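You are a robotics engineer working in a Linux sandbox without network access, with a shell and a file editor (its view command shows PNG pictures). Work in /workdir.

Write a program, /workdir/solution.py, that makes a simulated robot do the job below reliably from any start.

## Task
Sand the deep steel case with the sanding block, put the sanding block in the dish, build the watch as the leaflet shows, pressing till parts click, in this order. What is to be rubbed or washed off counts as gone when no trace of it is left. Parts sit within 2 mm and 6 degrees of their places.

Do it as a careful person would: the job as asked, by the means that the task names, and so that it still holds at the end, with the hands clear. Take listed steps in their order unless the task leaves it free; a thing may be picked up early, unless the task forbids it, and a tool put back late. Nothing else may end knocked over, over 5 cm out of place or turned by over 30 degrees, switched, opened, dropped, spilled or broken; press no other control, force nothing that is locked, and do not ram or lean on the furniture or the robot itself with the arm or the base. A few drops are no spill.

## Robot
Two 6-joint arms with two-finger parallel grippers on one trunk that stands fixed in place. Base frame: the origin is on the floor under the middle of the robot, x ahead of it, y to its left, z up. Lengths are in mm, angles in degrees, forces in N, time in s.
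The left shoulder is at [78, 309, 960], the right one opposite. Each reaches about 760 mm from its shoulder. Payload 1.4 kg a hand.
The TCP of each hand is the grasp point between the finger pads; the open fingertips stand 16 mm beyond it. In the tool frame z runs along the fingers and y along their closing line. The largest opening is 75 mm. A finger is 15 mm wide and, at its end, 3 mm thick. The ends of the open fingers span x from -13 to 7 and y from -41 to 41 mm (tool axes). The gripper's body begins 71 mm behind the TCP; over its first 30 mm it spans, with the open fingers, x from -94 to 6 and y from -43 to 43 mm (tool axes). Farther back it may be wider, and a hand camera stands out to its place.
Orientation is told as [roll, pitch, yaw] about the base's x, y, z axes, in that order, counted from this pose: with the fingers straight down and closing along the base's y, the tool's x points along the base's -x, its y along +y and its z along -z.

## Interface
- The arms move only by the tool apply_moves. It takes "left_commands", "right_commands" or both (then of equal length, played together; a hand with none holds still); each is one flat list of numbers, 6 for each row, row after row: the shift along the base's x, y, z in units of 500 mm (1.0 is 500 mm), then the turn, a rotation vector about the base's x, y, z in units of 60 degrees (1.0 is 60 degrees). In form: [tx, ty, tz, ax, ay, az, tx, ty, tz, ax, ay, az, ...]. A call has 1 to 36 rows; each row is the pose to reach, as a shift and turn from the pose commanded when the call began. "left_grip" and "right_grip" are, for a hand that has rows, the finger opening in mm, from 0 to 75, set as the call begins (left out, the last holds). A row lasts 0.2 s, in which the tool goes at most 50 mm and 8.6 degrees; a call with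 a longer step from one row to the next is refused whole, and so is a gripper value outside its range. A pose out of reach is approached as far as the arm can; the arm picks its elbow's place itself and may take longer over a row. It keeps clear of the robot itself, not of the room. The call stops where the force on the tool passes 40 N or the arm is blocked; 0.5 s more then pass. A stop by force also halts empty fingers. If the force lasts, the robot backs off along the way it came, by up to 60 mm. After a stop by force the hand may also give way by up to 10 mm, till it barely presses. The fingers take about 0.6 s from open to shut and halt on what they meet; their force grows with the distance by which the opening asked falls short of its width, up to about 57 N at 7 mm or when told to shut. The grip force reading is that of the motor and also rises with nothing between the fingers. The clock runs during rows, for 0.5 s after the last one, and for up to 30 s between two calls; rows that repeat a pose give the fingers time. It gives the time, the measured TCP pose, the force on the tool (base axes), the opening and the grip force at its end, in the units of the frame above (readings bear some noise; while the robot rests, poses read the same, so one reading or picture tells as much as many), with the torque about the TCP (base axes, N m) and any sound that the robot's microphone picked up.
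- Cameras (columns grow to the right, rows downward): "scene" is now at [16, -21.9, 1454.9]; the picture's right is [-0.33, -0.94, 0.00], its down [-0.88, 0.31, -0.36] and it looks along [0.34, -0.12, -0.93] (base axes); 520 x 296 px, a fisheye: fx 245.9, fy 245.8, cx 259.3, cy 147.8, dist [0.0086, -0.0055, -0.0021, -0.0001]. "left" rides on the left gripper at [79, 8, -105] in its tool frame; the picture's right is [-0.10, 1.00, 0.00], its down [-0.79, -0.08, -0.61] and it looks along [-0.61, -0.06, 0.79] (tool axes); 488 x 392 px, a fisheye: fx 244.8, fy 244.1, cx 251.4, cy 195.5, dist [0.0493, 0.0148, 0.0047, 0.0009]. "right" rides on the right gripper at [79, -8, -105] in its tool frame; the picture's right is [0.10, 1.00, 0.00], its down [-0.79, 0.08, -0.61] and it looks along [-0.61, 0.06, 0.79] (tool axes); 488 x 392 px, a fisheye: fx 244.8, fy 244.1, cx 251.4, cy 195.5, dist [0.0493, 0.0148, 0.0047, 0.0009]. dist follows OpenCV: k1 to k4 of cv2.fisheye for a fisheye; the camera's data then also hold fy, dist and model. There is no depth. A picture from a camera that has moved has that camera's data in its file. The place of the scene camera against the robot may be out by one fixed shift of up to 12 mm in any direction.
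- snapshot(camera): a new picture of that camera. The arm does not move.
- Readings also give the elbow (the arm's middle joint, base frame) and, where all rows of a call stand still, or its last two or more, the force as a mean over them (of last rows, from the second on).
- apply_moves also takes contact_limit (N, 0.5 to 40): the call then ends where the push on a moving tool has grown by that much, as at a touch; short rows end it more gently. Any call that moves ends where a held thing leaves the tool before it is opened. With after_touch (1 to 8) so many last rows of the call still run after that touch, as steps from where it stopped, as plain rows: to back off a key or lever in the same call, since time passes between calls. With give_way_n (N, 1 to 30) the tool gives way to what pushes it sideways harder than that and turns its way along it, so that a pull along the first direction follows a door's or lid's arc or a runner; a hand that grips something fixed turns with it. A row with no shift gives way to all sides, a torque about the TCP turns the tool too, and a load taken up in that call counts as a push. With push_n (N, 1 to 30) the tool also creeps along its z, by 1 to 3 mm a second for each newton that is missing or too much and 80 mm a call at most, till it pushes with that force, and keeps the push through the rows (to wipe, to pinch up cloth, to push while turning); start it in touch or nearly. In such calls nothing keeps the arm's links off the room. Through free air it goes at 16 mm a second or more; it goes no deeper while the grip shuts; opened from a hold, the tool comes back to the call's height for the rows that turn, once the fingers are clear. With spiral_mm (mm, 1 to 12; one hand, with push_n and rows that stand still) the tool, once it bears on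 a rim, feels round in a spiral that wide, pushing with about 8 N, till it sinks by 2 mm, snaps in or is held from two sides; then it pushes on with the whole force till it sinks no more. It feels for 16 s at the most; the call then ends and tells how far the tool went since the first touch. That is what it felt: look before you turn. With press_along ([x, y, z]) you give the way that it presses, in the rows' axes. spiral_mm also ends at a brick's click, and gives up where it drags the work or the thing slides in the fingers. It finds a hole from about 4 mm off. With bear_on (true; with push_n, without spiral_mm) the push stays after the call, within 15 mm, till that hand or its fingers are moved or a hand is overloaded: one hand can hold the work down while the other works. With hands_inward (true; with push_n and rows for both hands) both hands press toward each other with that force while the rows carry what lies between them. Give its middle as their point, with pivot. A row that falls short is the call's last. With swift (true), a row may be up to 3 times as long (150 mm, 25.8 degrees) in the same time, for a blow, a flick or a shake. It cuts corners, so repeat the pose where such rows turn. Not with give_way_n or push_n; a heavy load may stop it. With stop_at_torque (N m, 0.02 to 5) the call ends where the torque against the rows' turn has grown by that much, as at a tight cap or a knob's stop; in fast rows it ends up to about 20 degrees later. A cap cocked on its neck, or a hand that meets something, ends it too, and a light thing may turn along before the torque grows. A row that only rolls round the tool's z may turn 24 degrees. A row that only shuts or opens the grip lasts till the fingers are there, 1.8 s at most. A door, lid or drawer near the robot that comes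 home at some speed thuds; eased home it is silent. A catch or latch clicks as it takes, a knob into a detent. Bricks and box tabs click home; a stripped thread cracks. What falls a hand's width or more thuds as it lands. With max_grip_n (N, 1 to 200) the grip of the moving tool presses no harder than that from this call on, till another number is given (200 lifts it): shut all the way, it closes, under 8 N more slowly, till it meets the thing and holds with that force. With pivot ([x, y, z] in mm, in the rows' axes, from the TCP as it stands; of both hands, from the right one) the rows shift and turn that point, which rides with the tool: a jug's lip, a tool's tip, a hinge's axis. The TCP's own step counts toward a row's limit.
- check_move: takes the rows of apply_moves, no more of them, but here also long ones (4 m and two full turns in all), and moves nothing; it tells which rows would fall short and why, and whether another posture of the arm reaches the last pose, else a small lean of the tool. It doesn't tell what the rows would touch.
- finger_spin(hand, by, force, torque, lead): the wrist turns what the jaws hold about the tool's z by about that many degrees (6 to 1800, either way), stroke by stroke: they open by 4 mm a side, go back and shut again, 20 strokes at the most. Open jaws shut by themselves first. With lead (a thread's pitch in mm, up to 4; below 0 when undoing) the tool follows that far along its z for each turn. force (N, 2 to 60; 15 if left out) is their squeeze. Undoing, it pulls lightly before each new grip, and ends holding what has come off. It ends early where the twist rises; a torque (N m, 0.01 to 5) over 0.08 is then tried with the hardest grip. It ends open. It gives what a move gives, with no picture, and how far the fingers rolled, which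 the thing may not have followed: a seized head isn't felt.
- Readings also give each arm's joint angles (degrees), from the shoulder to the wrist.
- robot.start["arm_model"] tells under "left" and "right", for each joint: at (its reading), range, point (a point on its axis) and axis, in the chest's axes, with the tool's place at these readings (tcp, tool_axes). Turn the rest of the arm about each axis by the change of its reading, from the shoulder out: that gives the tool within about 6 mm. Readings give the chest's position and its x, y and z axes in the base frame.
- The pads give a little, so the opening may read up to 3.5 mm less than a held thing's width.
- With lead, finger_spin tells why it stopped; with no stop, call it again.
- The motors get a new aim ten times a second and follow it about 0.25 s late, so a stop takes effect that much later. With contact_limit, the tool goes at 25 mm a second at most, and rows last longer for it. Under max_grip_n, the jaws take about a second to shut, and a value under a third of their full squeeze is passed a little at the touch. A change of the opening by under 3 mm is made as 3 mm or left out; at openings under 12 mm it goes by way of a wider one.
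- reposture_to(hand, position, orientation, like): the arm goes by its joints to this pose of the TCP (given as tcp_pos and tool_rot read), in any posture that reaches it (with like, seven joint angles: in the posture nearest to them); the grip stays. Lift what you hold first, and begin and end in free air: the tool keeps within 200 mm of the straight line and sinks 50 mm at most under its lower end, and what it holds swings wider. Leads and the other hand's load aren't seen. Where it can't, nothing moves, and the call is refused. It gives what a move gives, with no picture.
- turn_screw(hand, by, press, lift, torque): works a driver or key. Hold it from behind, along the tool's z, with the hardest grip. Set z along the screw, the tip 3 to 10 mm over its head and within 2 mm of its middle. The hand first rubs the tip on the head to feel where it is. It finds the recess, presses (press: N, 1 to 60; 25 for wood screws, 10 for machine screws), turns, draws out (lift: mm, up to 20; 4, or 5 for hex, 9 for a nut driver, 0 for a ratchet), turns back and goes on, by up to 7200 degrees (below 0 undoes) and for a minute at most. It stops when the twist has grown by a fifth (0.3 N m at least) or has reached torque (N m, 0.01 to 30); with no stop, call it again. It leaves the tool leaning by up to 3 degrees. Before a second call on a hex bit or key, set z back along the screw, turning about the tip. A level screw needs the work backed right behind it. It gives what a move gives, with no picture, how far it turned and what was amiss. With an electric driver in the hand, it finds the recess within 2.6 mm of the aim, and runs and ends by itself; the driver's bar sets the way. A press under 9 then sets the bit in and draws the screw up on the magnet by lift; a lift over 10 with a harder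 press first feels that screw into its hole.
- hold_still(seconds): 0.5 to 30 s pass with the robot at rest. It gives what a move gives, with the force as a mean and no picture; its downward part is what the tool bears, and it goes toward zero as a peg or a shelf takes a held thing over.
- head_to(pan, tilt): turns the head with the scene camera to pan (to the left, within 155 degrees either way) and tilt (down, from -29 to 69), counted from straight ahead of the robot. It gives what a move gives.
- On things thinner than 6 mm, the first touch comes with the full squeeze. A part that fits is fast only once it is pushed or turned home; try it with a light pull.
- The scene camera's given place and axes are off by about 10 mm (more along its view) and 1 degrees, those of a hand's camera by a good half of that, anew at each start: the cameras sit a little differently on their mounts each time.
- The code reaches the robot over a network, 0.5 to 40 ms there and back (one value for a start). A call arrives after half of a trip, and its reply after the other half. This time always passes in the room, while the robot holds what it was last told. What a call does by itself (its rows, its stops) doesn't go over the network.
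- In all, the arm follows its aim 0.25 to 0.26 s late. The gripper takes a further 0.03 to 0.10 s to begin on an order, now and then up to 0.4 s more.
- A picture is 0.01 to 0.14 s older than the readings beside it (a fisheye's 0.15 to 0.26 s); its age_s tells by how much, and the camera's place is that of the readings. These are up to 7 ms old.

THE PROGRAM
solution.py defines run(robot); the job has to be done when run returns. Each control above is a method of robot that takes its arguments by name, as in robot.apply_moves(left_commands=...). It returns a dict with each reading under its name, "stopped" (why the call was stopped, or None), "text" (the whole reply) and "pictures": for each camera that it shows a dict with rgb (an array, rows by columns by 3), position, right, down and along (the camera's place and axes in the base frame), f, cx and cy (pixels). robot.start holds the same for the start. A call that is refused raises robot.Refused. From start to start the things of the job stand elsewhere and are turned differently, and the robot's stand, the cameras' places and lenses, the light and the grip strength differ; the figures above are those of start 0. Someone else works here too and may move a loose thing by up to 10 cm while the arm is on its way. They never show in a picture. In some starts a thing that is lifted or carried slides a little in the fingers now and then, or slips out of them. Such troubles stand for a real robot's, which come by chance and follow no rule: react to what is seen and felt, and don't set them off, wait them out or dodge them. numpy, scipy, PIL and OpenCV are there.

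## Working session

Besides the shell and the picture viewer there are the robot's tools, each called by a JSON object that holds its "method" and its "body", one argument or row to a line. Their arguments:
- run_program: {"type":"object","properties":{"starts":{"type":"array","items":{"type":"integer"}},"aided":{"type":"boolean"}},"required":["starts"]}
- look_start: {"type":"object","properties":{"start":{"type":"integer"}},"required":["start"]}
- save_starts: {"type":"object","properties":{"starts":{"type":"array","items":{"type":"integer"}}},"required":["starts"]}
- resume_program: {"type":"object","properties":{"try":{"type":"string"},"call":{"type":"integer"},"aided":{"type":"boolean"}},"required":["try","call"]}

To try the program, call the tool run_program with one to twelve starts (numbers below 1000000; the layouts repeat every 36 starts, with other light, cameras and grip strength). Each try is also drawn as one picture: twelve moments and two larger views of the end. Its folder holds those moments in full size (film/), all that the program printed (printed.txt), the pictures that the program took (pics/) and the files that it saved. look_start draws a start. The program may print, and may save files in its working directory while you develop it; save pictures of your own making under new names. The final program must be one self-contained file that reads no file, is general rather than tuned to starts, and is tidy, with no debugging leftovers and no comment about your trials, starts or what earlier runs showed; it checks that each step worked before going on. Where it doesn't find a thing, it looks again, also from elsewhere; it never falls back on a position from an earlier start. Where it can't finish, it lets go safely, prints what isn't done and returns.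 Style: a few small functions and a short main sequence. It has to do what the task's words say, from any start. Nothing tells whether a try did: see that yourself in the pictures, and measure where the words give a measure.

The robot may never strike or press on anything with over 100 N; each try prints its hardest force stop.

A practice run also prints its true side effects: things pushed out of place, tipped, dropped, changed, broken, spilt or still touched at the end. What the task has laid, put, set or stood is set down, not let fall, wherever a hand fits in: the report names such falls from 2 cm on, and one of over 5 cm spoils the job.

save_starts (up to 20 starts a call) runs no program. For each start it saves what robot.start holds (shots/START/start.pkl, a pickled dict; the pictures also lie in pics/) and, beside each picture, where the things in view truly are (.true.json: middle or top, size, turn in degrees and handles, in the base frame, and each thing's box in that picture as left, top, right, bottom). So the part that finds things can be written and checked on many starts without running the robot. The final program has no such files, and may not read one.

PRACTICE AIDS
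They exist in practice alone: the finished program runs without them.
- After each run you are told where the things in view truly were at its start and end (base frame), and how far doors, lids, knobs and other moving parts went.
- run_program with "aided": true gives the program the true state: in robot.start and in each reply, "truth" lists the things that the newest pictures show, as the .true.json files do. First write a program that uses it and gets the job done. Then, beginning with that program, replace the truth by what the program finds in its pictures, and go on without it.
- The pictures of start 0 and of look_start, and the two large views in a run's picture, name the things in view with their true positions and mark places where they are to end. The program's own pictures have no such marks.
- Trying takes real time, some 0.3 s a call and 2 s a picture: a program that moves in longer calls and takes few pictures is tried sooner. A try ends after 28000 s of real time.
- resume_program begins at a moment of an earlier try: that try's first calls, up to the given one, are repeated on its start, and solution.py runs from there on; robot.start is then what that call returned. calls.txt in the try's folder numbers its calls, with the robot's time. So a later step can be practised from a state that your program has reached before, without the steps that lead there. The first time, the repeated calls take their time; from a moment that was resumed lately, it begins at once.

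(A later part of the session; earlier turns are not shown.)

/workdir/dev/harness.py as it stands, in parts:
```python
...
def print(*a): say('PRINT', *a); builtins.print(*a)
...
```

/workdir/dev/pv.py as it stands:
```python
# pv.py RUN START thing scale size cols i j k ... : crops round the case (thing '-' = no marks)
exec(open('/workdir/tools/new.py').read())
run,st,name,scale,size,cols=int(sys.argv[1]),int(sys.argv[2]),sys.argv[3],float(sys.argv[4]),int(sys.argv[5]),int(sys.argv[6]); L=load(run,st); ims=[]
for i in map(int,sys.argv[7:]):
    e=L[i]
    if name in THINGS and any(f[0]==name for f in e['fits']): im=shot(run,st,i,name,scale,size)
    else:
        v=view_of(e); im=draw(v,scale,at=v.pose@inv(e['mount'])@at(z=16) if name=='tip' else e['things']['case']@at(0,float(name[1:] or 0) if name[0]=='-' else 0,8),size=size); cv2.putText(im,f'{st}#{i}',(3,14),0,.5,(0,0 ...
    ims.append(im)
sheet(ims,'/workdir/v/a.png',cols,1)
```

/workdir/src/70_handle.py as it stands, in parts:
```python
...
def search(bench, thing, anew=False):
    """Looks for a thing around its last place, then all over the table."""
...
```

```bash
cd /workdir; cat > dev/k1.py <<'E'
import glob,re,collections
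C=collections.Counter()
for f in sorted(glob.glob('runs/0[45]*_start*/log.txt')):
    if int(f[5:8])<42: continue
    L=open(f).read().split('\n'); name=None
    for i,l in enumerate(L):
        m=re.search(r'> take ([a-z ]+?) (\.|\(|\d|\[|@)',l)
        if m: name=m.group(1); last=None
        if name:
            m=re.search(r'detect '+name+r' +(any)? *(ok|NO) #\d+ ([\d.]+)',l)
            if m: last=(m.group(2),float(m.group(3)))
            m=re.search(r'grip 0 -> ([\d.]+)',l)
            if m:
                ok='missed' not in ' '.join(x for x in L[i:i+25] if '! take' in x)
                C[name,last and last[0],ok]+=1
                if last and (last[0]=='NO' or not ok): print(f[5:17],name,last,m.group(1),ok)
                name=None
print(C)
E
python3 dev/k1.py; ./lg 52 294 'STEP 9' 40 | cut -c1-190
```

```text
052_start293 buckle strap ('ok', 0.82) 0.0 False
052_start293 buckle strap ('ok', 0.78) 23.8 False
052_start294 buckle strap ('NO', 0.17) 3.7 False
052_start294 buckle strap ('NO', 0.27) 20.1 True
052_start294 buckle strap ('NO', 0.2) 20.4 True
052_start294 buckle strap ('NO', 0.23) 20.6 True
052_start294 buckle strap ('NO', 0.22) 20.2 True
052_start294 buckle strap ('NO', 0.2) 20.1 True
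052_start294 buckle strap ('NO', 0.28) 20.1 True
052_start294 buckle strap ('NO', 0.23) 20.2 True
052_start294 buckle strap ('NO', 0.23) 20.2 True
052_start322 buckle strap ('NO', 0.0) 0.0 False
Counter({('movement ring', 'ok', True): 8, ('glass', 'ok', True): 8, ('buckle strap', 'NO', True): 8, ('dial', 'ok', True): 7, ('sanding block', 'ok', True): 7, ('bezel', 'ok', True): 5, ('buckle strap', 'ok', True): 5, ('tail strap', 'ok', True): 3, ('buckle strap', 'ok', False): 2, ('buckle strap', 'NO', False): 2})
 449.4 STEP 9 @260
 449.4 > fit_strap buckle strap @260
 449.4 > straighten 1.00 @260
 457.3 look #51 left (0.5 -18.2 76.1 y-89.4 t7.7) holder 0.99 shift [0.3 1.5 -0.5]
 457.3 case (0.3 0 21.7 y1 t0.0) T[2 0 22..33 y-90 t0] E[0.3 0 -0.4 1.0d]
 457.3 > take buckle strap [0 3.5 3.5 7 7] [] @263
 457.3 route buckle strap right tool (-180.2 -205.5 33 y96 t13.5) lean 20 goal (-82 0.4 0 y-120 t0.0) cpu 3.9
 483.4 look #52 right (-177.3 -202.8 48.8 y96 t13.6) holder 0.94 shift [0.2 0.5 0.6]
 483.4 detect buckle strap any ok #52 0.63 q 0.82 next [0.43] (-186.4 -139.8 0.9 y-82.2 t11.9) T[-183 -181 0..17 y96 t10] E[0.9 -0.7 -0.4 1.8d]
 483.4 route buckle strap right tool (-179.6 -208.7 28.5 y97.8 t16.9) lean 20 goal (-82 0.4 0 y-120 t0.0) cpu 3.6
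 493.8 arrive [-0.7 0 0.2] F [-0.1, 0.4, -0.7]
 494.9 detect buckle strap NO #53 0.17 q 0.30 next [] (-188.5 -142.8 4.3 y-82.2 t11.6) T[-187 -181 -1..25 y97 t43] E[2.9 -3.8 -1.1 0.8d]
 494.9 look #53 right (-178 -204.8 13.9 y97.8 t17.0) holder 0.94 shift [0 -0.2 0.5]
 499.6 grip 0 -> 3.7 drift [0.3 1 -4.5]
 500.9 grip 30 -> 29.8 drift [-0.8 -0.6 -0.3]
 500.9 > search buckle strap @278
 512.6 look #54 right (-198.2 -176.2 125.6 y0.2 t7.7) holder 0.91 shift [0 0 0]
 512.6 detect parts board any ok #54 0.50 q 0.99 next [] (-60.6 205.2 5.2 y58 t0.9) T[-62 204 0..19 y-122 t0] E[1.2 1.1 5.7 0.0d]
 512.6 detect strap rest any ok #54 0.71 q 0.90 next [0.36] (-94.4 -177.8 0.9 y59.6 t0.3) T[-96 -177 0..17 y-120 t0] E[1.4 -0.8 1.4 -0.4d]
 512.6 detect dish any ok #54 0.51 q 0.91 next [0.47] (16 -224.9 -2.5 y89.5 t0.4) T[10 -225 0..14 y-90 t0] E[5.8 0.1 -2.3 -0.5d]
 512.6 detect buckle strap any ok #54 0.58 q 0.63 next [0.41] (-195.1 -141 0 y-75.1 t0.2) T[-187 -181 0..4 y105 t180] E[2.7 -1.3 0 -0.1d]
 512.6 ! take Trouble('the fingers missed the buckle strap')
 512.6 ! fit_strap Trouble('the fingers missed the buckle strap')
 512.6 PRINT the fingers missed the buckle strap
 512.6 > fit_strap buckle strap @283
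 512.6 > straighten 1.00 @283
 537.4 look #55 left (1 -19.3 79.9 y-89.6 t8.0) holder 0.97 shift [0.2 0.3 -0.2]
 537.4 case (0.3 0 21.7 y1 t0.0) T[2 0 22..33 y-90 t0] E[0.3 0 -0.4 1.0d]
 537.4 > take buckle strap [0 3.5 3.5 7 7] [] @289
 537.4 route buckle strap left tool (-183.2 -186.1 18.6 y-75.1 t2.1) lean 2 goal 0 cpu 0.2
 544.8 look #56 left (-182.4 -187.4 49 y-74.9 t2.2) holder 0.25 shift [0 0 -0]
 544.8 detect buckle strap any ok #56 0.37 q 0.43 next [0.22] (-199.4 -143.5 1 y-74.5 t0.2) T[-187 -181 0..4 y105 t180] E[-1.2 -3.7 1.1 0.5d]
 544.8 route buckle strap left tool (-184.9 -187.3 20 y-74.5 t5.8) lean -6 goal 0 cpu 0.2
 552.5 arrive [0.2 0.4 2.5] F [-3.6, 8.2, 2.0]
 553.6 detect buckle strap NO #57 0.27 q 0.32 next [] (-199.6 -142.9 0.8 y-74.6 t0.2) T[-187 -181 0..4 y105 t180] E[-1.5 -3.1 0.7 0.4d]
 553.6 look #57 left (-185.2 -185.4 6.7 y-74.5 t5.7) holder 0.00 shift [-0.1 -0.2 0.2]
 556.9 grip 0 -> 20.1 drift [-0.3 -0.7 -0.1]
 559.6 look #58 left (-182.9 -193.4 21.6 y-74.5 t5.3) holder 0.03 shift [0.3 -0.4 0.1] | load q 0.42 d [-0.3 -0.3 0.4][0 -0.6 0.7] at (-195.2 -150 16.3 y-73.9 t0.9) T[-182 -189 15..19 y106 t
 559.6 route buckle strap left tool (-182.5 -194.8 37.6 y-74.5 t5.3) lean -6 goal 0 cpu 0.0
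 559.6 > land left case (0 24 5.5 y90 t0.0) [0.45 1 2.50] @303
```

```bash
cd /workdir; cat dev/x_drift.py; grep -v "look #\|detect" runs/053_start307/log.txt | sed 's/  */ /g' | cut -c1-170 | head -60; sed -n 340,362p runs/052_start307/log.txt | sed 's/  */ /g' | cut -c1-200
```

```text
def fit_cover(b, *a):
    def lag(arm): return (arm.aim - arm.read)[:3, 3]
    for arm, specs in ((b.arms[1], [(0, 0, 0, 25), (0, 0, 30, 30), (0, 55, 90, 20), (-170, -60, 30, 8)]), (b.arms[0], [(0, 0, -30, 35), (-170, 100, 0, 8)])):
        b.use(arm)
        for x, y, yaw, lean in specs:
            pose = b.holder.pose @ at(x, y, 62) @ fingertips(yaw, lean)
            try: arm.travel(pose, 40)
            except Trouble as t: say('skip', t); continue
            for rep in range(2):
                angles = arm.joints(pose)
                starts = arm.joints(np.array([frame(turn([*tilt, 0]) @ pose[:3, :3], pose[:3, 3] + 21 * UP) for tilt in disc(4.4, sides=12)]))
                best = np.argmax(np.minimum(abs(starts - angles).min(1), arm.chain.room(starts) + 3))
                start, end = arm.chain.forward(np.array([starts[best], angles]))[0]
                arm.play([start] * 2, 8); L = []
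                for share in (.35, .65, .3, 0, .35, .65, 1):
                    arm.play([between(start, end, share)] * 2, 4); L.append(lag(arm))
                E = []
                for k in range(4):
                    arm.play([arm.aim] * 3, opening=40 + 9 * (1 - k % 2)); E.append(lag(arm))
                say('EXP', arm.side, x, y, 'down', *r1(L[:2]), 'up', *r1(L[2:4]), 'down', *r1(L[4:]), 'eq', *r1(E))
    arm = b.arms[1]; b.use(arm)
    for opening, force, angle in ((20, 4, 10), (25, 4, -10), (25, 2, 10), (25, 8, -10), (20, 8, 10), (12, 4, -10)):
        arm = reach_seat(b, b.dial, turns(at(z=6.4)), opening, (1.5, 1.5, 1.6), -1); tr('before')
        arm.play([arm.straining(arm.angles, -force * UP, TIP)] * 2, 4); p = arm.pose; arm.look(); tr('down'); say('EXP tip', P(p @ at(z=16)), arm.side)
        twist(b, arm, angle); say('EXP', opening, force, angle, 'turned', r1(turn_of(arm.pose @ inv(p)))); arm.look(); tr('twisted')
        arm.play([arm.read]); arm.rise(25, 6); b.look(arm); tr('after')
 956.2 STEP 7 @497
 520.6 EXP right 0 0 down [1.7 -3.4 -4.4] [2.5 -3.4 -2.8] up [3.5 -1.2 5] [2.4 -1.2 4.1] down [1.1 -3.2 -5.8] [2.3 -2.9 -1.3] [1.7 -2.9 -3] eq [1.6 -3.3 -3] [3.9 -3.3 1.2
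 535.1 EXP right 0 0 down [1.5 -2 -4.8] [2.4 -3.3 -2.2] up [3.1 -1.4 5.9] [2.4 -1.1 3.5] down [2 -2.5 -3.6] [2.6 -2.5 -3.1] [2 -2.5 -2.2] eq [2.7 -1.8 1.2] [1.6 -2.8 -2.4
 553.9 EXP right 0 0 down [2.2 -2.2 -0.4] [2.6 -3.5 -2.6] up [2.8 -1.4 2.3] [2.1 -1.7 2.8] down [2.5 -2.9 -1.1] [0.6 -3 -5.1] [1.8 -3.4 -3.3] eq [1.9 -3.5 -3.3] [2.7 -3.2
 569.9 EXP right 0 0 down [2.1 -2.8 0.2] [1.6 -3.1 -3.7] up [2.3 -1.6 2.4] [2.6 -1 3.7] down [2.4 -2.5 -0.7] [1.7 -2.8 -4.1] [2.4 -2.5 -2] eq [2.3 -3 -1.3] [2.1 -2.7 -1.1
 569.9 skip the right arm can't reach
 590.5 EXP right -170 -60 down [2.4 -3.5 -1.7] [1.4 -3.3 -2.3] up [3.3 -0.3 3.8] [2.9 -1 3.1] down [2.1 -3.2 -0.5] [1.5 -3.2 -3.2] [2.4 -2.3 1] eq [2.4 -2 0.6] [1.8 -2.6 
 605.0 EXP right -170 -60 down [1.5 -3.3 -2.5] [1.3 -3.5 -2.8] up [3.2 -0.3 2.5] [2.7 -1.1 2.5] down [1.8 -3.2 -2.1] [2.3 -2.7 -1.3] [1.9 -2.8 -2] eq [1.4 -1.9 -1.8] [1.8
 643.3 EXP left 0 0 down [1.2 -1.6 2.7] [-1.1 -0.9 -1.8] up [1.3 -0.2 4.1] [1.2 0.2 1.5] down [-0.3 -0.4 -3.4] [0.1 -0.7 -2.2] [0.5 -0.6 -1.1] eq [-0.1 -1.2 -1.2] [-0.4 -
 658.0 EXP left 0 0 down [1.3 -0.8 3] [0.3 -1 -1.8] up [0.7 -0.6 4.9] [1.9 -0.4 7.2] down [0.9 -1.7 2.8] [-0.5 -0.5 -4.1] [0.4 -1.5 -1] eq [0.7 -1.2 -1.1] [0.5 -1 -0.8] [
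 678.7 EXP left -170 100 down [-1.4 -0.2 -2.2] [-0.6 -0.8 -1.3] up [2.4 -1.3 4.2] [2 -1 3.7] down [-0.2 -1.4 -2] [-0.4 -1.1 -2.6] [-0.3 -1.6 -1.2] eq [-0.3 -1.3 -1.2] [0.
 693.4 EXP left -170 100 down [-1.2 -0.5 -2.5] [-1.2 -0.2 -2.2] up [1.6 -1.2 2.6] [1.1 -0.3 3.6] down [-1.4 -0.1 -2.9] [-0.3 -1 -1.4] [-0.8 -0.8 -2.9] eq [-0.3 -1.2 -1] [
 724.5 arrive [-0.2 0.1 -0.1] F [-4.2, -0.8, 1.1]
 731.3 arrive [0.9 0.9 0.3] F [-1.1, 0.3, 0.2]
 736.6 arrive [-0.3 0.3 0.2] F [-2.5, -0.9, -0.3]
 737.7 TR before case 3,0 y-90 t0 z22..33 | dial 1,0 y-85 t0 z24..31 | buckle -89,38 y128 t0 z0..4
 741.2 TR down case 3,0 y-90 t0 z22..33 | dial 1,0 y-85 t0 z24..31 | buckle -89,38 y128 t0 z0..4
 741.2 EXP tip (2.0 1.8 35.0 y1.9 t25.1) right
 742.7 EXP 20 4 10 turned [-0.5 -0.2 9.8]
 743.8 TR twisted case 3,0 y-90 t0 z22..33 | dial 1,0 y-84 t0 z24..31 | buckle -89,38 y128 t0 z0..4
 747.4 TR after case 3,0 y-90 t0 z22..33 | dial 1,0 y-84 t0 z24..31 | buckle -89,38 y128 t0 z0..4
 755.8 arrive [-0.9 -0.5 -0.1] F [-3.9, -0.9, -0.9]
 762.6 arrive [0.2 0 -0.1] F [-7.1, -4.3, 0.1]
 763.7 TR before case 3,-1 y-90 t0 z22..33 | dial 1,-1 y-84 t0 z24..31 | buckle -89,38 y128 t0 z0..4
 767.1 TR down case 3,-1 y-90 t0 z22..33 | dial 1,-1 y-84 t0 z24..31 | buckle -89,38 y128 t0 z0..4
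 767.1 EXP tip (2.8 1.6 34.7 y1.6 t25.1) right
 768.6 EXP 25 4 -10 turned [-0.3 -0.1 -9.9]
 769.7 TR twisted case 3,-1 y-90 t0 z22..33 | dial 1,-1 y-85 t0 z24..31 | buckle -89,38 y128 t0 z0..4
 773.3 TR after case 3,-1 y-90 t0 z22..33 | dial 0,-1 y-85 t0 z24..31 | buckle -89,38 y128 t0 z0..4
 782.2 arrive [0.5 0.8 -0.2] F [2.6, 1.7, 1.1]
 789.0 arrive [-0.4 0.1 0] F [-2.4, -0.9, -0.2]
 790.1 TR before case 2,-1 y-90 t0 z22..33 | dial 0,-2 y-85 t0 z24..31 | buckle -89,38 y128 t0 z0..4
 792.8 TR down case 2,-1 y-90 t0 z22..33 | dial 0,-2 y-85 t0 z24..31 | buckle -89,38 y128 t0 z0..4
 792.8 EXP tip (1.9 1.2 35.2 y1.7 t25.0) right
 794.4 EXP 25 2 10 turned [-0.4 -0.1 9.9]
 795.5 TR twisted case 2,-1 y-90 t0 z22..33 | dial 0,-1 y-82 t0 z24..31 | buckle -89,38 y128 t0 z0..4
 799.1 TR after case 2,-1 y-90 t0 z22..33 | dial 0,-1 y-82 t0 z24..31 | buckle -89,38 y128 t0 z0..4
 807.5 arrive [-0.9 0.5 0.8] F [6.7, 3.8, 0.1]
 812.8 arrive [0.3 0.4 0.2] F [-2.7, -0.8, 1.1]
 819.7 arrive [-0.5 0.6 0.9] F [-1.8, -1.1, 0.3]
 820.8 TR before case 2,-1 y-90 t0 z22..33 | dial 0,-1 y-81 t0 z24..31 | buckle -89,38 y128 t0 z0..4
 825.5 TR down case 2,-1 y-90 t0 z22..33 | dial 0,-2 y-80 t0 z24..31 | buckle -89,38 y128 t0 z0..4
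 825.5 EXP tip (2.0 1.1 33.0 y1.7 t24.8) right
 827.0 EXP 25 8 -10 turned [0 -0.2 -9.6]
 828.2 TR twisted case 2,-1 y-90 t0 z22..33 | dial 0,-2 y-81 t0 z24..31 | buckle -89,38 y128 t0 z0..4
 832.0 TR after case 2,-1 y-90 t0 z22..33 | dial 0,-1 y-81 t0 z24..31 | buckle -89,38 y128 t0 z0..4
 840.7 arrive [-0.5 0.6 -0.3] F [-2.8, -0.6, 0.2]
 841.8 TR before case 2,-1 y-90 t0 z22..33 | dial 0,-1 y-81 t0 z24..31 | buckle -89,38 y128 t0 z0..4
 846.5 TR down case 2,-1 y-90 t0 z22..33 | dial 0,-1 y-81 t0 z24..31 | buckle -89,38 y128 t0 z0..4
 846.5 EXP tip (2.0 2.0 32.9 y2.0 t24.7) right
 848.1 EXP 20 8 10 turned [-0.3 0 9.5]
 849.2 TR twisted case 2,-1 y-90 t0 z22..33 | dial 0,-1 y-81 t0 z24..31 | buckle -89,38 y128 t0 z0..4
 853.0 TR after case 2,-1 y-90 t0 z22..33 | dial 0,-1 y-81 t0 z24..31 | buckle -89,38 y128 t0 z0..4
 861.4 arrive [-0.3 -0.3 0.7] F [-1.2, 0.3, 1.3]
 866.7 arrive [0.4 0.4 1.1] F [-0.2, 0.9, 0.3]
 872.0 arrive [-0 0.2 0.1] F [0.9, 1.0, 0.4]
 873.2 TR before case 2,-1 y-90 t0 z22..33 | dial 0,-1 y-81 t0 z24..31 | buckle -89,38 y128 t0 z0..4
 876.5 TR down case 2,-1 y-90 t0 z22..33 | dial 0,-1 y-81 t0 z24..31 | buckle -89,38 y128 t0 z0..4
 876.5 EXP tip (2.0 2.3 34.2 y1.7 t24.7) right
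 878.1 EXP 12 4 -10 turned [0.1 -0.1 -9.7]
1140.8 > fit_cover bezel 6.80 39 @607
1140.8 > take bezel 0.00 [] @607
1140.8 route bezel right tool (-121.5 187.5 37.5 y44.9 t24.9) lean 25 goal 0 cpu 0.1
1146.2 detect bezel ok #105 0.94 q 0.33 next [] (-121.8 194.0 19.5 y-0.1 t0.2) T[-119 190 17..24 y-104 t0] E[-3.0 4.0 3.0]
1146.2 look #105 right (-116.1 189.2 48.9 y44.5 t24.9) holder 0.79 shift [0 0 0]
1146.2 detect bezel any ok #105 0.94 q 0.96 next [0.15] (-121.8 194.0 19.5 y-0.1 t0.2) T[-119 190 17..24 y-104 t0] E[-3.0 4.0 3.0]
1146.2 route bezel right tool (-124.1 191.8 39.2 y44.9 t25.2) lean 25 goal 0 cpu 0.2
1151.9 arrive [-0.3 -0.3 -0.2] F [-4.0, -4.6, -0.4]
1153.0 detect parts board ok #106 0.81 q 0.93 next [] (-86.4 221.7 2.7 y76.3 t0.3) T[-83 217 0..19 y-104 t0] E[-3.6 4.7 3.2 0.3d]
1153.0 detect bezel ok #106 0.88 q 0.92 next [] (-121.7 194.4 19.3 y-0.1 t0.2) T[-119 190 17..24 y-104 t0] E[-2.9 4.4 2.8]
1153.0 look #106 right (-119.5 196.1 24.6 y44.9 t25.3) holder 0.60 shift [0 -0.1 0.1]
1154.6 grip 0 -> 45.8 drift [-2.5 -4.3 -3.7]
1157.2 look #107 right (-120.7 193.2 42.1 y44.9 t25.0) holder 0.71 shift [0 0 0] | load q 0.62 d [3.5 3.8 0.9][1.8 -0.6 0] at (-115.7 198.4 41.3 y-0.1 t2.3) T[-116 192 40..48 y-104 t1] E[0.0 6.3 0.8]
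1157.2 route bezel right tool (-125.5 188.4 56.6 y44.9 t25.0) lean 23 goal 0 cpu 0.0
1157.2 > land right case (0.0 0.0 15.8 y-0.0 t0.0) [0.80 0.80 1.60] @620
1164.3 look #108 right (-7.9 -8.5 43.0 y46.6 t22.1) holder 0.90 shift [-0.5 -0.5 -0.3] | load q 0.76 d [-0 -0.2 0.1][-0.2 -0.1 -0] at (-3.1 -3.4 41.8 y1.5 t0.8) T[-6 -6 43..52 y-102 t2] E[2.7 2.7 -2.7
1169.6 arrive [0.4 -0.6 0.6] F [-1.2, -0.9, 0.1]
1170.7 look #109 right (-3.0 -8.4 39.5 y46.4 t23.1) holder 0.90 shift [1.1 -1.8 0.3] | load q 0.79 d [-0.1 -0.1 0.1][-0.3 -0.1 0] at (1.8 -3.3 38.5 y1.4 t0.5) T[-1 -7 40..48 y-102 t1] E[2.5 3.7 -2.0]
1176.2 arrive [0.3 -0.5 -0.1] F [-2.4, -1.6, 1.4]
1177.3 look #110 right (-4.3 -6.1 38.4 y46.4 t23.3) holder 0.87 shift [0.2 -0.4 0] | load q 0.82 d [-0.1 -0.2 0.1][-0.1 -0 -0] at (0.3 -1.2 37.6 y1.4 t0.3) T[-2 -4 39..47 y-102 t1] E[2.1 2.8 -1.9]
1177.3 > let_go right @636
1179.1 grip 54.5 -> 54.7 drift [-3.2 -3.2 -5.6]
1182.7 detect bezel ok #111 0.81 q 0.87 next [] (0.2 0.2 32.5 y1.5 t0.1) T[0 1 32..39 y-103 t0] E[0.1 -0.8 -0.0]
```

```bash
cd /workdir; grep -c "regain \[" runs/05[0-2]*/log.txt | tr '\n' ' '; grep -l "regain refused" runs/*/log.txt; ./lg 52 293 '> take buckle' 42 | grep -v "detect \(parts\|dish\|strap rest\)" | cut -c1-200; echo; ./lg 52 322 '> take buckle' 16 | cut -c1-200
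```

```text
runs/051_start306/log.txt:2 runs/052_start291/log.txt:2 runs/052_start293/log.txt:3 runs/052_start294/log.txt:4 runs/052_start305/log.txt:2 runs/052_start307/log.txt:2 runs/052_start322/log.txt:0  518.9 > take buckle strap [0 3.5 3.5 7 7] [] @286
 518.9 route buckle strap left tool (-163.5 -40.1 20.2 y179.6 t8.0) lean 8 goal 0 cpu 0.2
 527.3 look #53 left (-166.2 -39 44.8 y-180 t8.0) holder 0.00 shift [0 0 0]
 527.3 detect buckle strap any ok #53 0.50 q 0.81 next [0] (-216.5 -37.2 0.5 y-0.6 t0.5) T[-173 -39 0..4 y179 t0] E[-1 1.3 0.9 0.4d]
 527.3 route buckle strap left tool (-163.7 -37.8 20.2 y179.4 t7.5) lean 8 goal 0 cpu 0.2
 529.8 TEXT ["left hand out of reach, approached as far as the arm can: row 2 (row 2: the arm would meet the robot's body; short by 8 mm and 2 degrees)"] [0.9, -1.7, 0.3] width 29.8
 529.8 ! take Trouble('the left arm was stopped')
 529.8 ! fit_strap Trouble('the left arm was stopped')
 529.8 PRINT the left arm was stopped
 529.8 > fit_strap buckle strap @290
 529.8 > straighten 1.00 @290
 538.8 regain [-0.5 -0.3 0] 0.8
 539.9 look #54 left (-26.5 -19.2 78.2 y-105.5 t8.0) holder 0.97 shift [-1.5 -1.5 -0.4]
 539.9 case (0.2 0.2 21.7 y-2.5 t0.0) T[2 0 22..33 y-94 t0] E[0.2 0.1 -0.4 1.5d]
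 539.9 > take buckle strap [0 3.5 3.5 7 7] [] @295
 539.9 route buckle strap left tool (-178.3 -37.6 20.4 y179.4 t13.5) lean 14 goal 0 cpu 0.2
 548.7 detect buckle strap ok #55 0.55 q 0.88 next [] (-218.5 -37.8 0 y-0.8 t0.5) T[-173 -39 0..4 y179 t0] E[-3.1 0.6 0.4 0.2d]
 548.7 look #55 left (-181.1 -37.1 45.1 y179.7 t13.5) holder 0.00 shift [-0.1 -0.1 0.1]
 548.7 detect buckle strap any ok #55 0.55 q 0.88 next [0] (-218.5 -37.8 0 y-0.8 t0.5) T[-173 -39 0..4 y179 t0] E[-3.1 0.6 0.4 0.2d]
 548.7 route buckle strap left tool (-149.3 -38.8 19.2 y179.2 t1.5) lean 2 goal 0 cpu 0.2
 553.5 look #56 left (-150.5 -37.4 45.1 y179.4 t1.9) holder 0.18 shift [-0.3 -0.3 0.2]
 553.5 detect buckle strap any ok #56 0.45 q 0.75 next [0] (-217.3 -37.8 0 y-0.7 t0.4) T[-173 -39 0..4 y179 t0] E[-1.8 0.6 0.2 0.3d]
 553.5 route buckle strap left tool (-179 -38.4 19.8 y179.3 t13.6) lean 14 goal 0 cpu 0.2
 558.4 look #57 left (-182.5 -38.7 49 y179.2 t13.4) holder 0.00 shift [0 -0.1 0.1]
 558.4 detect buckle strap any ok #57 0.57 q 0.89 next [0.09] (-217 -37.1 0.2 y-0.6 t0.3) T[-173 -39 0..4 y179 t0] E[-1.5 1.4 0.4 0.4d]
 558.4 route buckle strap right tool (-146.5 -37.8 19.2 y-0.6 t2.3) lean 2 goal 0 cpu 0.2
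 586.6 look #58 right (-145.6 -38.1 49.5 y-0.3 t2.2) holder 0.53 shift [0 0 0]
 586.6 detect buckle strap any ok #58 0.82 q 0.87 next [0.52] (-216.3 -40 -0.4 y-0.4 t0.1) T[-173 -39 0..4 y179 t0] E[-0.8 -1.3 -0.3 0.6d]
 586.6 route buckle strap right tool (-145.7 -40.5 18.3 y-0.4 t2.1) lean 2 goal 0 cpu 0.2
 593.8 arrive [0.8 0 6.5] F [0.6, -0.1, 6.6]
 598.9 arrive [0.5 1.7 6.7] F [-0.8, 0.5, 6.7]
 604 arrive [1.1 0.6 6.5] F [0.5, -0.7, 7.8]
 605.1 detect buckle strap ok #59 0.78 q 0.85 next [] (-216 -40.4 -0.8 y-0.5 t0.1) T[-173 -39 0..4 y179 t0] E[-0.5 -1.8 -0.7 0.5d]
 605.1 look #59 right (-144.4 -40.6 8.8 y-0.5 t2.1) holder 0.08 shift [0 0 0]
 610.4 arrive [1.1 0.5 7.1] F [0.6, 1.1, 6.4]
 615.3 arrive [0.9 0.3 7.2] F [1.6, 3.7, 6.8]
 620.2 arrive [0.5 -0.1 7] F [1.5, 2.1, 6.5]
 621.3 detect buckle strap ok #60 0.80 q 0.85 next [] (-215.9 -40.4 -0.7 y-0.7 t0.3) T[-173 -39 0..4 y179 t0] E[-0.5 -1.9 -0.5 0.3d]
 621.3 look #60 right (-145.4 -41.5 8.9 y-0.3 t2.0) holder 0.08 shift [-0.3 0.1 -0.1]
 626.6 arrive [1.3 0.6 6.6] F [-1.0, 0.2, 6.1]
 631.5 arrive [-0.2 -0.1 6.7] F [0.5, -1.0, 6.7]
 636.4 arrive [0.8 0.7 6.7] F [-0.2, -0.6, 7.0]

 523.5 > take buckle strap [0 3.5 3.5 7 7] [] @298
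 523.5 route buckle strap right tool (-91.9 -284.2 18.2 y28.5 t8.5) lean 8 goal (-100.9 23.7 0 y150 t0.0) cpu 3.1
 541.6 look #57 right (-90.2 -282.7 45.9 y28.4 t8.2) holder 0.92 shift [0 0 0]
 541.6 detect buckle strap any ok #57 0.80 q 0.88 next [0.37] (-57.2 -268 -0.9 y-152.7 t0.2) T[-95 -285 0..4 y27 t0] E[-0.4 -2.5 -0.9 0.3d]
 541.6 route buckle strap right tool (-90.1 -284.8 18.3 y27.3 t8.0) lean 8 goal (-100.9 23.7 0 y150 t0.0) cpu 3.2
 551.5 arrive [0.2 -0.1 0.1] F [-0.3, 0.2, 0.5]
 552.7 detect buckle strap NO #58 0.00 q 0.00 next [] (-50.2 -273.2 0 y-155.6 t0.0) T[-144 -349 0..4 y27 t0] E[54.7 58.2 0 -2.6d]
 552.7 look #58 right (-87.9 -284.1 2.5 y27.5 t8.1) holder 0.96 shift [0 -0.1 -0]
 557 grip 0 -> 0 drift [0.7 -0.3 -1.9]
 558.4 grip 30 -> 30 drift [1 -1.9 0.8]
 558.4 > search buckle strap @311
 564.7 look #59 right (-104.2 -282.6 125.7 y0.4 t8.1) holder 0.95 shift [0.1 1.9 0.8]
 564.7 detect parts board any NO #59 0.06 q 0.25 next [] (-90.8 172.1 1.9 y89.9 t0.5) 
 564.7 detect strap rest any ok #59 0.81 q 1.00 next [0.42] (-132.2 -134.6 -0.9 y106.9 t0.2) T[-133 -134 0..17 y-73 t0] E[0.5 -0.6 -0.4 -0.1d]
 564.7 detect dish any ok #59 0.66 q 1.00 next [0.31] (10 -225.4 -0.8 y90.1 t0.3) T[10 -225 0..14 y-90 t0] E[-0.2 -0.5 -0.6 0.1d]
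 564.7 detect buckle strap any ok #59 0.85 q 0.89 next [0.57] (-104.9 -330.5 -1 y-153.1 t0.1) T[-144 -349 0..4 y27 t0] E[0.8 -0.9 -1 -0.1d]
```

```bash
cd /workdir; python3 dev/pv.py 52 293 "buckle strap" 2.2 380 3 55 58 59 >/dev/null; ./lg 52 293 '636.4' 60 | grep -v "detect \(parts\|dish\|strap rest\)" | grep "route\|grip\|PRINT\|TEXT\|arrive" | cut -c1-160
```

```text
 636.4 arrive [0.8 0.7 6.7] F [-0.2, -0.6, 7.0]
 642 grip 0 -> 0 drift [0 -3.8 -3.2]
 643.4 grip 30 -> 30 drift [-0.2 -0.3 0.5]
 649.9 PRINT the fingers missed the buckle strap
 673.7 arrive [-0.7 -0.8 -1.6] F [0.2, 0.0, 0.5]
 679 arrive [-0.2 0.5 -1.9] F [4.8, 3.2, -0.6]
 685.4 arrive [-0.5 -0.4 -0.8] F [-0.9, -0.5, 0.1]
 688 grip 0 -> 45.6 drift [-0.2 0.3 0.2]
 691.8 grip 56 -> 55.7 drift [0.1 0 0.1]
 699.3 route buckle strap right tool (-143.7 -35.4 17.4 y0.8 t1.3) lean 2 goal 0 cpu 0.2
 708 route buckle strap right tool (-145.8 -32.7 19.1 y1 t2.4) lean 2 goal 0 cpu 0.2
 714.8 arrive [-0.2 0.2 -0] F [0.5, 0.2, 0.3]
 719.2 grip 0 -> 23.8 drift [0.6 2.6 -0.8]
 720.5 grip 30 -> 29.8 drift [-0.7 -0.2 0.8]
 727.1 PRINT the fingers missed the buckle strap
 739.4 route buckle strap left tool (-153.9 -29.9 17.8 y-178.8 t2.5) lean 2 goal 0 cpu 0.2
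 768.7 route buckle strap left tool (-155.6 -30.2 19 y-179 t1.6) lean 2 goal 0 cpu 0.2
 771.5 TEXT ["left hand out of reach, approached as far as the arm can: row 2 (row 2: the arm would meet the robot's body; short by 4 mm and 1 degrees)"] [-1.9,
```

View /workdir/v/a.png

```text
read_image /workdir/v/a.png failed: ret.returncode=1, ret.stderr=b'convert: the picture is 5016x1337 pixels; each side may be at most 4096\n'
```

```bash
cd /workdir; cat dev/pv.py; python3 dev/pv.py 52 293 "buckle strap" 2 220 3 55 58 59 >/dev/null; ./lg 52 293 '771.5' 90 | grep "route\|grip\|PRINT\|TEXT\|arrive" | cut -c1-160
```

```text
# pv.py RUN START thing scale size cols i j k ... : crops round the case (thing '-' = no marks)
exec(open('/workdir/tools/new.py').read())
run,st,name,scale,size,cols=int(sys.argv[1]),int(sys.argv[2]),sys.argv[3],float(sys.argv[4]),int(sys.argv[5]),int(sys.argv[6]); L=load(run,st); ims=[]
for i in map(int,sys.argv[7:]):
    e=L[i]
    if name in THINGS and any(f[0]==name for f in e['fits']): im=shot(run,st,i,name,scale,size)
    else:
        v=view_of(e); im=draw(v,scale,at=v.pose@inv(e['mount'])@at(z=16) if name=='tip' else e['things']['case']@at(0,float(name[1:] or 0) if name[0]=='-' else 0,8),size=size); cv2.putText(im,f'{st}#{i}',(3,14),0,.5,(0,0,255),1)
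    ims.append(im)
sheet(ims,'/workdir/v/a.png',cols,1)
 771.5 TEXT ["left hand out of reach, approached as far as the arm can: row 2 (row 2: the arm would meet the robot's body; short by 4 mm and 1 degrees)"] [-1.9,
 771.5 PRINT the left arm was stopped
 781.9 route buckle strap left tool (-170.6 -30.4 19.9 y-179 t13.6) lean 14 goal 0 cpu 0.2
 790.5 route buckle strap left tool (-172.2 -30.9 19.9 y-179.1 t13.7) lean 14 goal 0 cpu 0.2
 793.4 TEXT ["left hand out of reach, approached as far as the arm can: row 3 (row 3: the arm would meet the robot's body; short by 9 mm and 2 degrees)"] [-0.9,
 793.4 PRINT the left arm was stopped
 803.3 route buckle strap left tool (-156.2 -30.6 20 y-179.1 t13.7) lean 14 goal 0 cpu 0.2
 811.7 route buckle strap left tool (-156.1 -32.8 19.7 y-179 t13.9) lean 14 goal 0 cpu 0.2
 818.5 arrive [1.6 -0.4 0.5] F [-1.3, 1.4, 1.2]
 823.3 grip 0 -> 19.6 drift [0.9 -2.8 -1.4]
 825.9 route buckle strap left tool (-148.7 -33.3 29.6 y-178.9 t14.1) lean 13 goal 0 cpu 0.0
 840.2 arrive [1.2 0.2 0.1] F [-0.7, 1.1, 0.5]
 845.6 arrive [1.5 -0.1 0.5] F [2.4, -0.5, 0.9]
 850.7 arrive [1.3 -0.7 0.4] F [3.4, -1.6, 0.1]
 857.2 arrive [-0.3 0.4 -0.4] F [-1.2, 1.1, 1.5]
 862.4 arrive [0.8 -0.3 -0.1] F [-1.3, 0.8, -0.2]
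 865.1 grip 29 -> 28.6 drift [0.6 0.9 0.4]
 882.4 arrive [-0.2 -0.2 0] F [-1.9, 1.1, 0.5]
 889.2 arrive [-0.3 0.5 -0] F [-1.6, 1.3, 0.8]
 896.3 TEXT ['heard: snap'] [1.0, -1.9, 19.6] width 37.5
 926.5 route tail strap right tool (-108.9 -121.5 37.8 y87.7 t7.2) lean 8 goal 0 cpu 0.2
 935.7 route tail strap right tool (-107.7 -123.7 35.1 y87.3 t7.9) lean 8 goal 0 cpu 0.2
 943.6 arrive [-0.3 -1.5 0.9] F [0.2, -0.1, 0.4]
 950.3 arrive [-0.8 -0.1 -0] F [-1.1, -0.6, 0.2]
 955 grip 0 -> 19.9 drift [0.8 0.2 -1.5]
 957.6 route tail strap right tool (-111.2 -128.7 47 y87.7 t7.5) lean 8 goal 0 cpu 0.0
 970.6 arrive [-0.7 0.4 0.7] F [-1.5, 0.1, 0.9]
 975.9 arrive [0.3 1.4 0.2] F [-1.0, -0.6, 0.6]
 981 arrive [0.5 0 1] F [0.0, 0.4, 0.3]
 987.6 arrive [0.5 0.7 2.1] F [-0.6, -1.4, 0.5]
```

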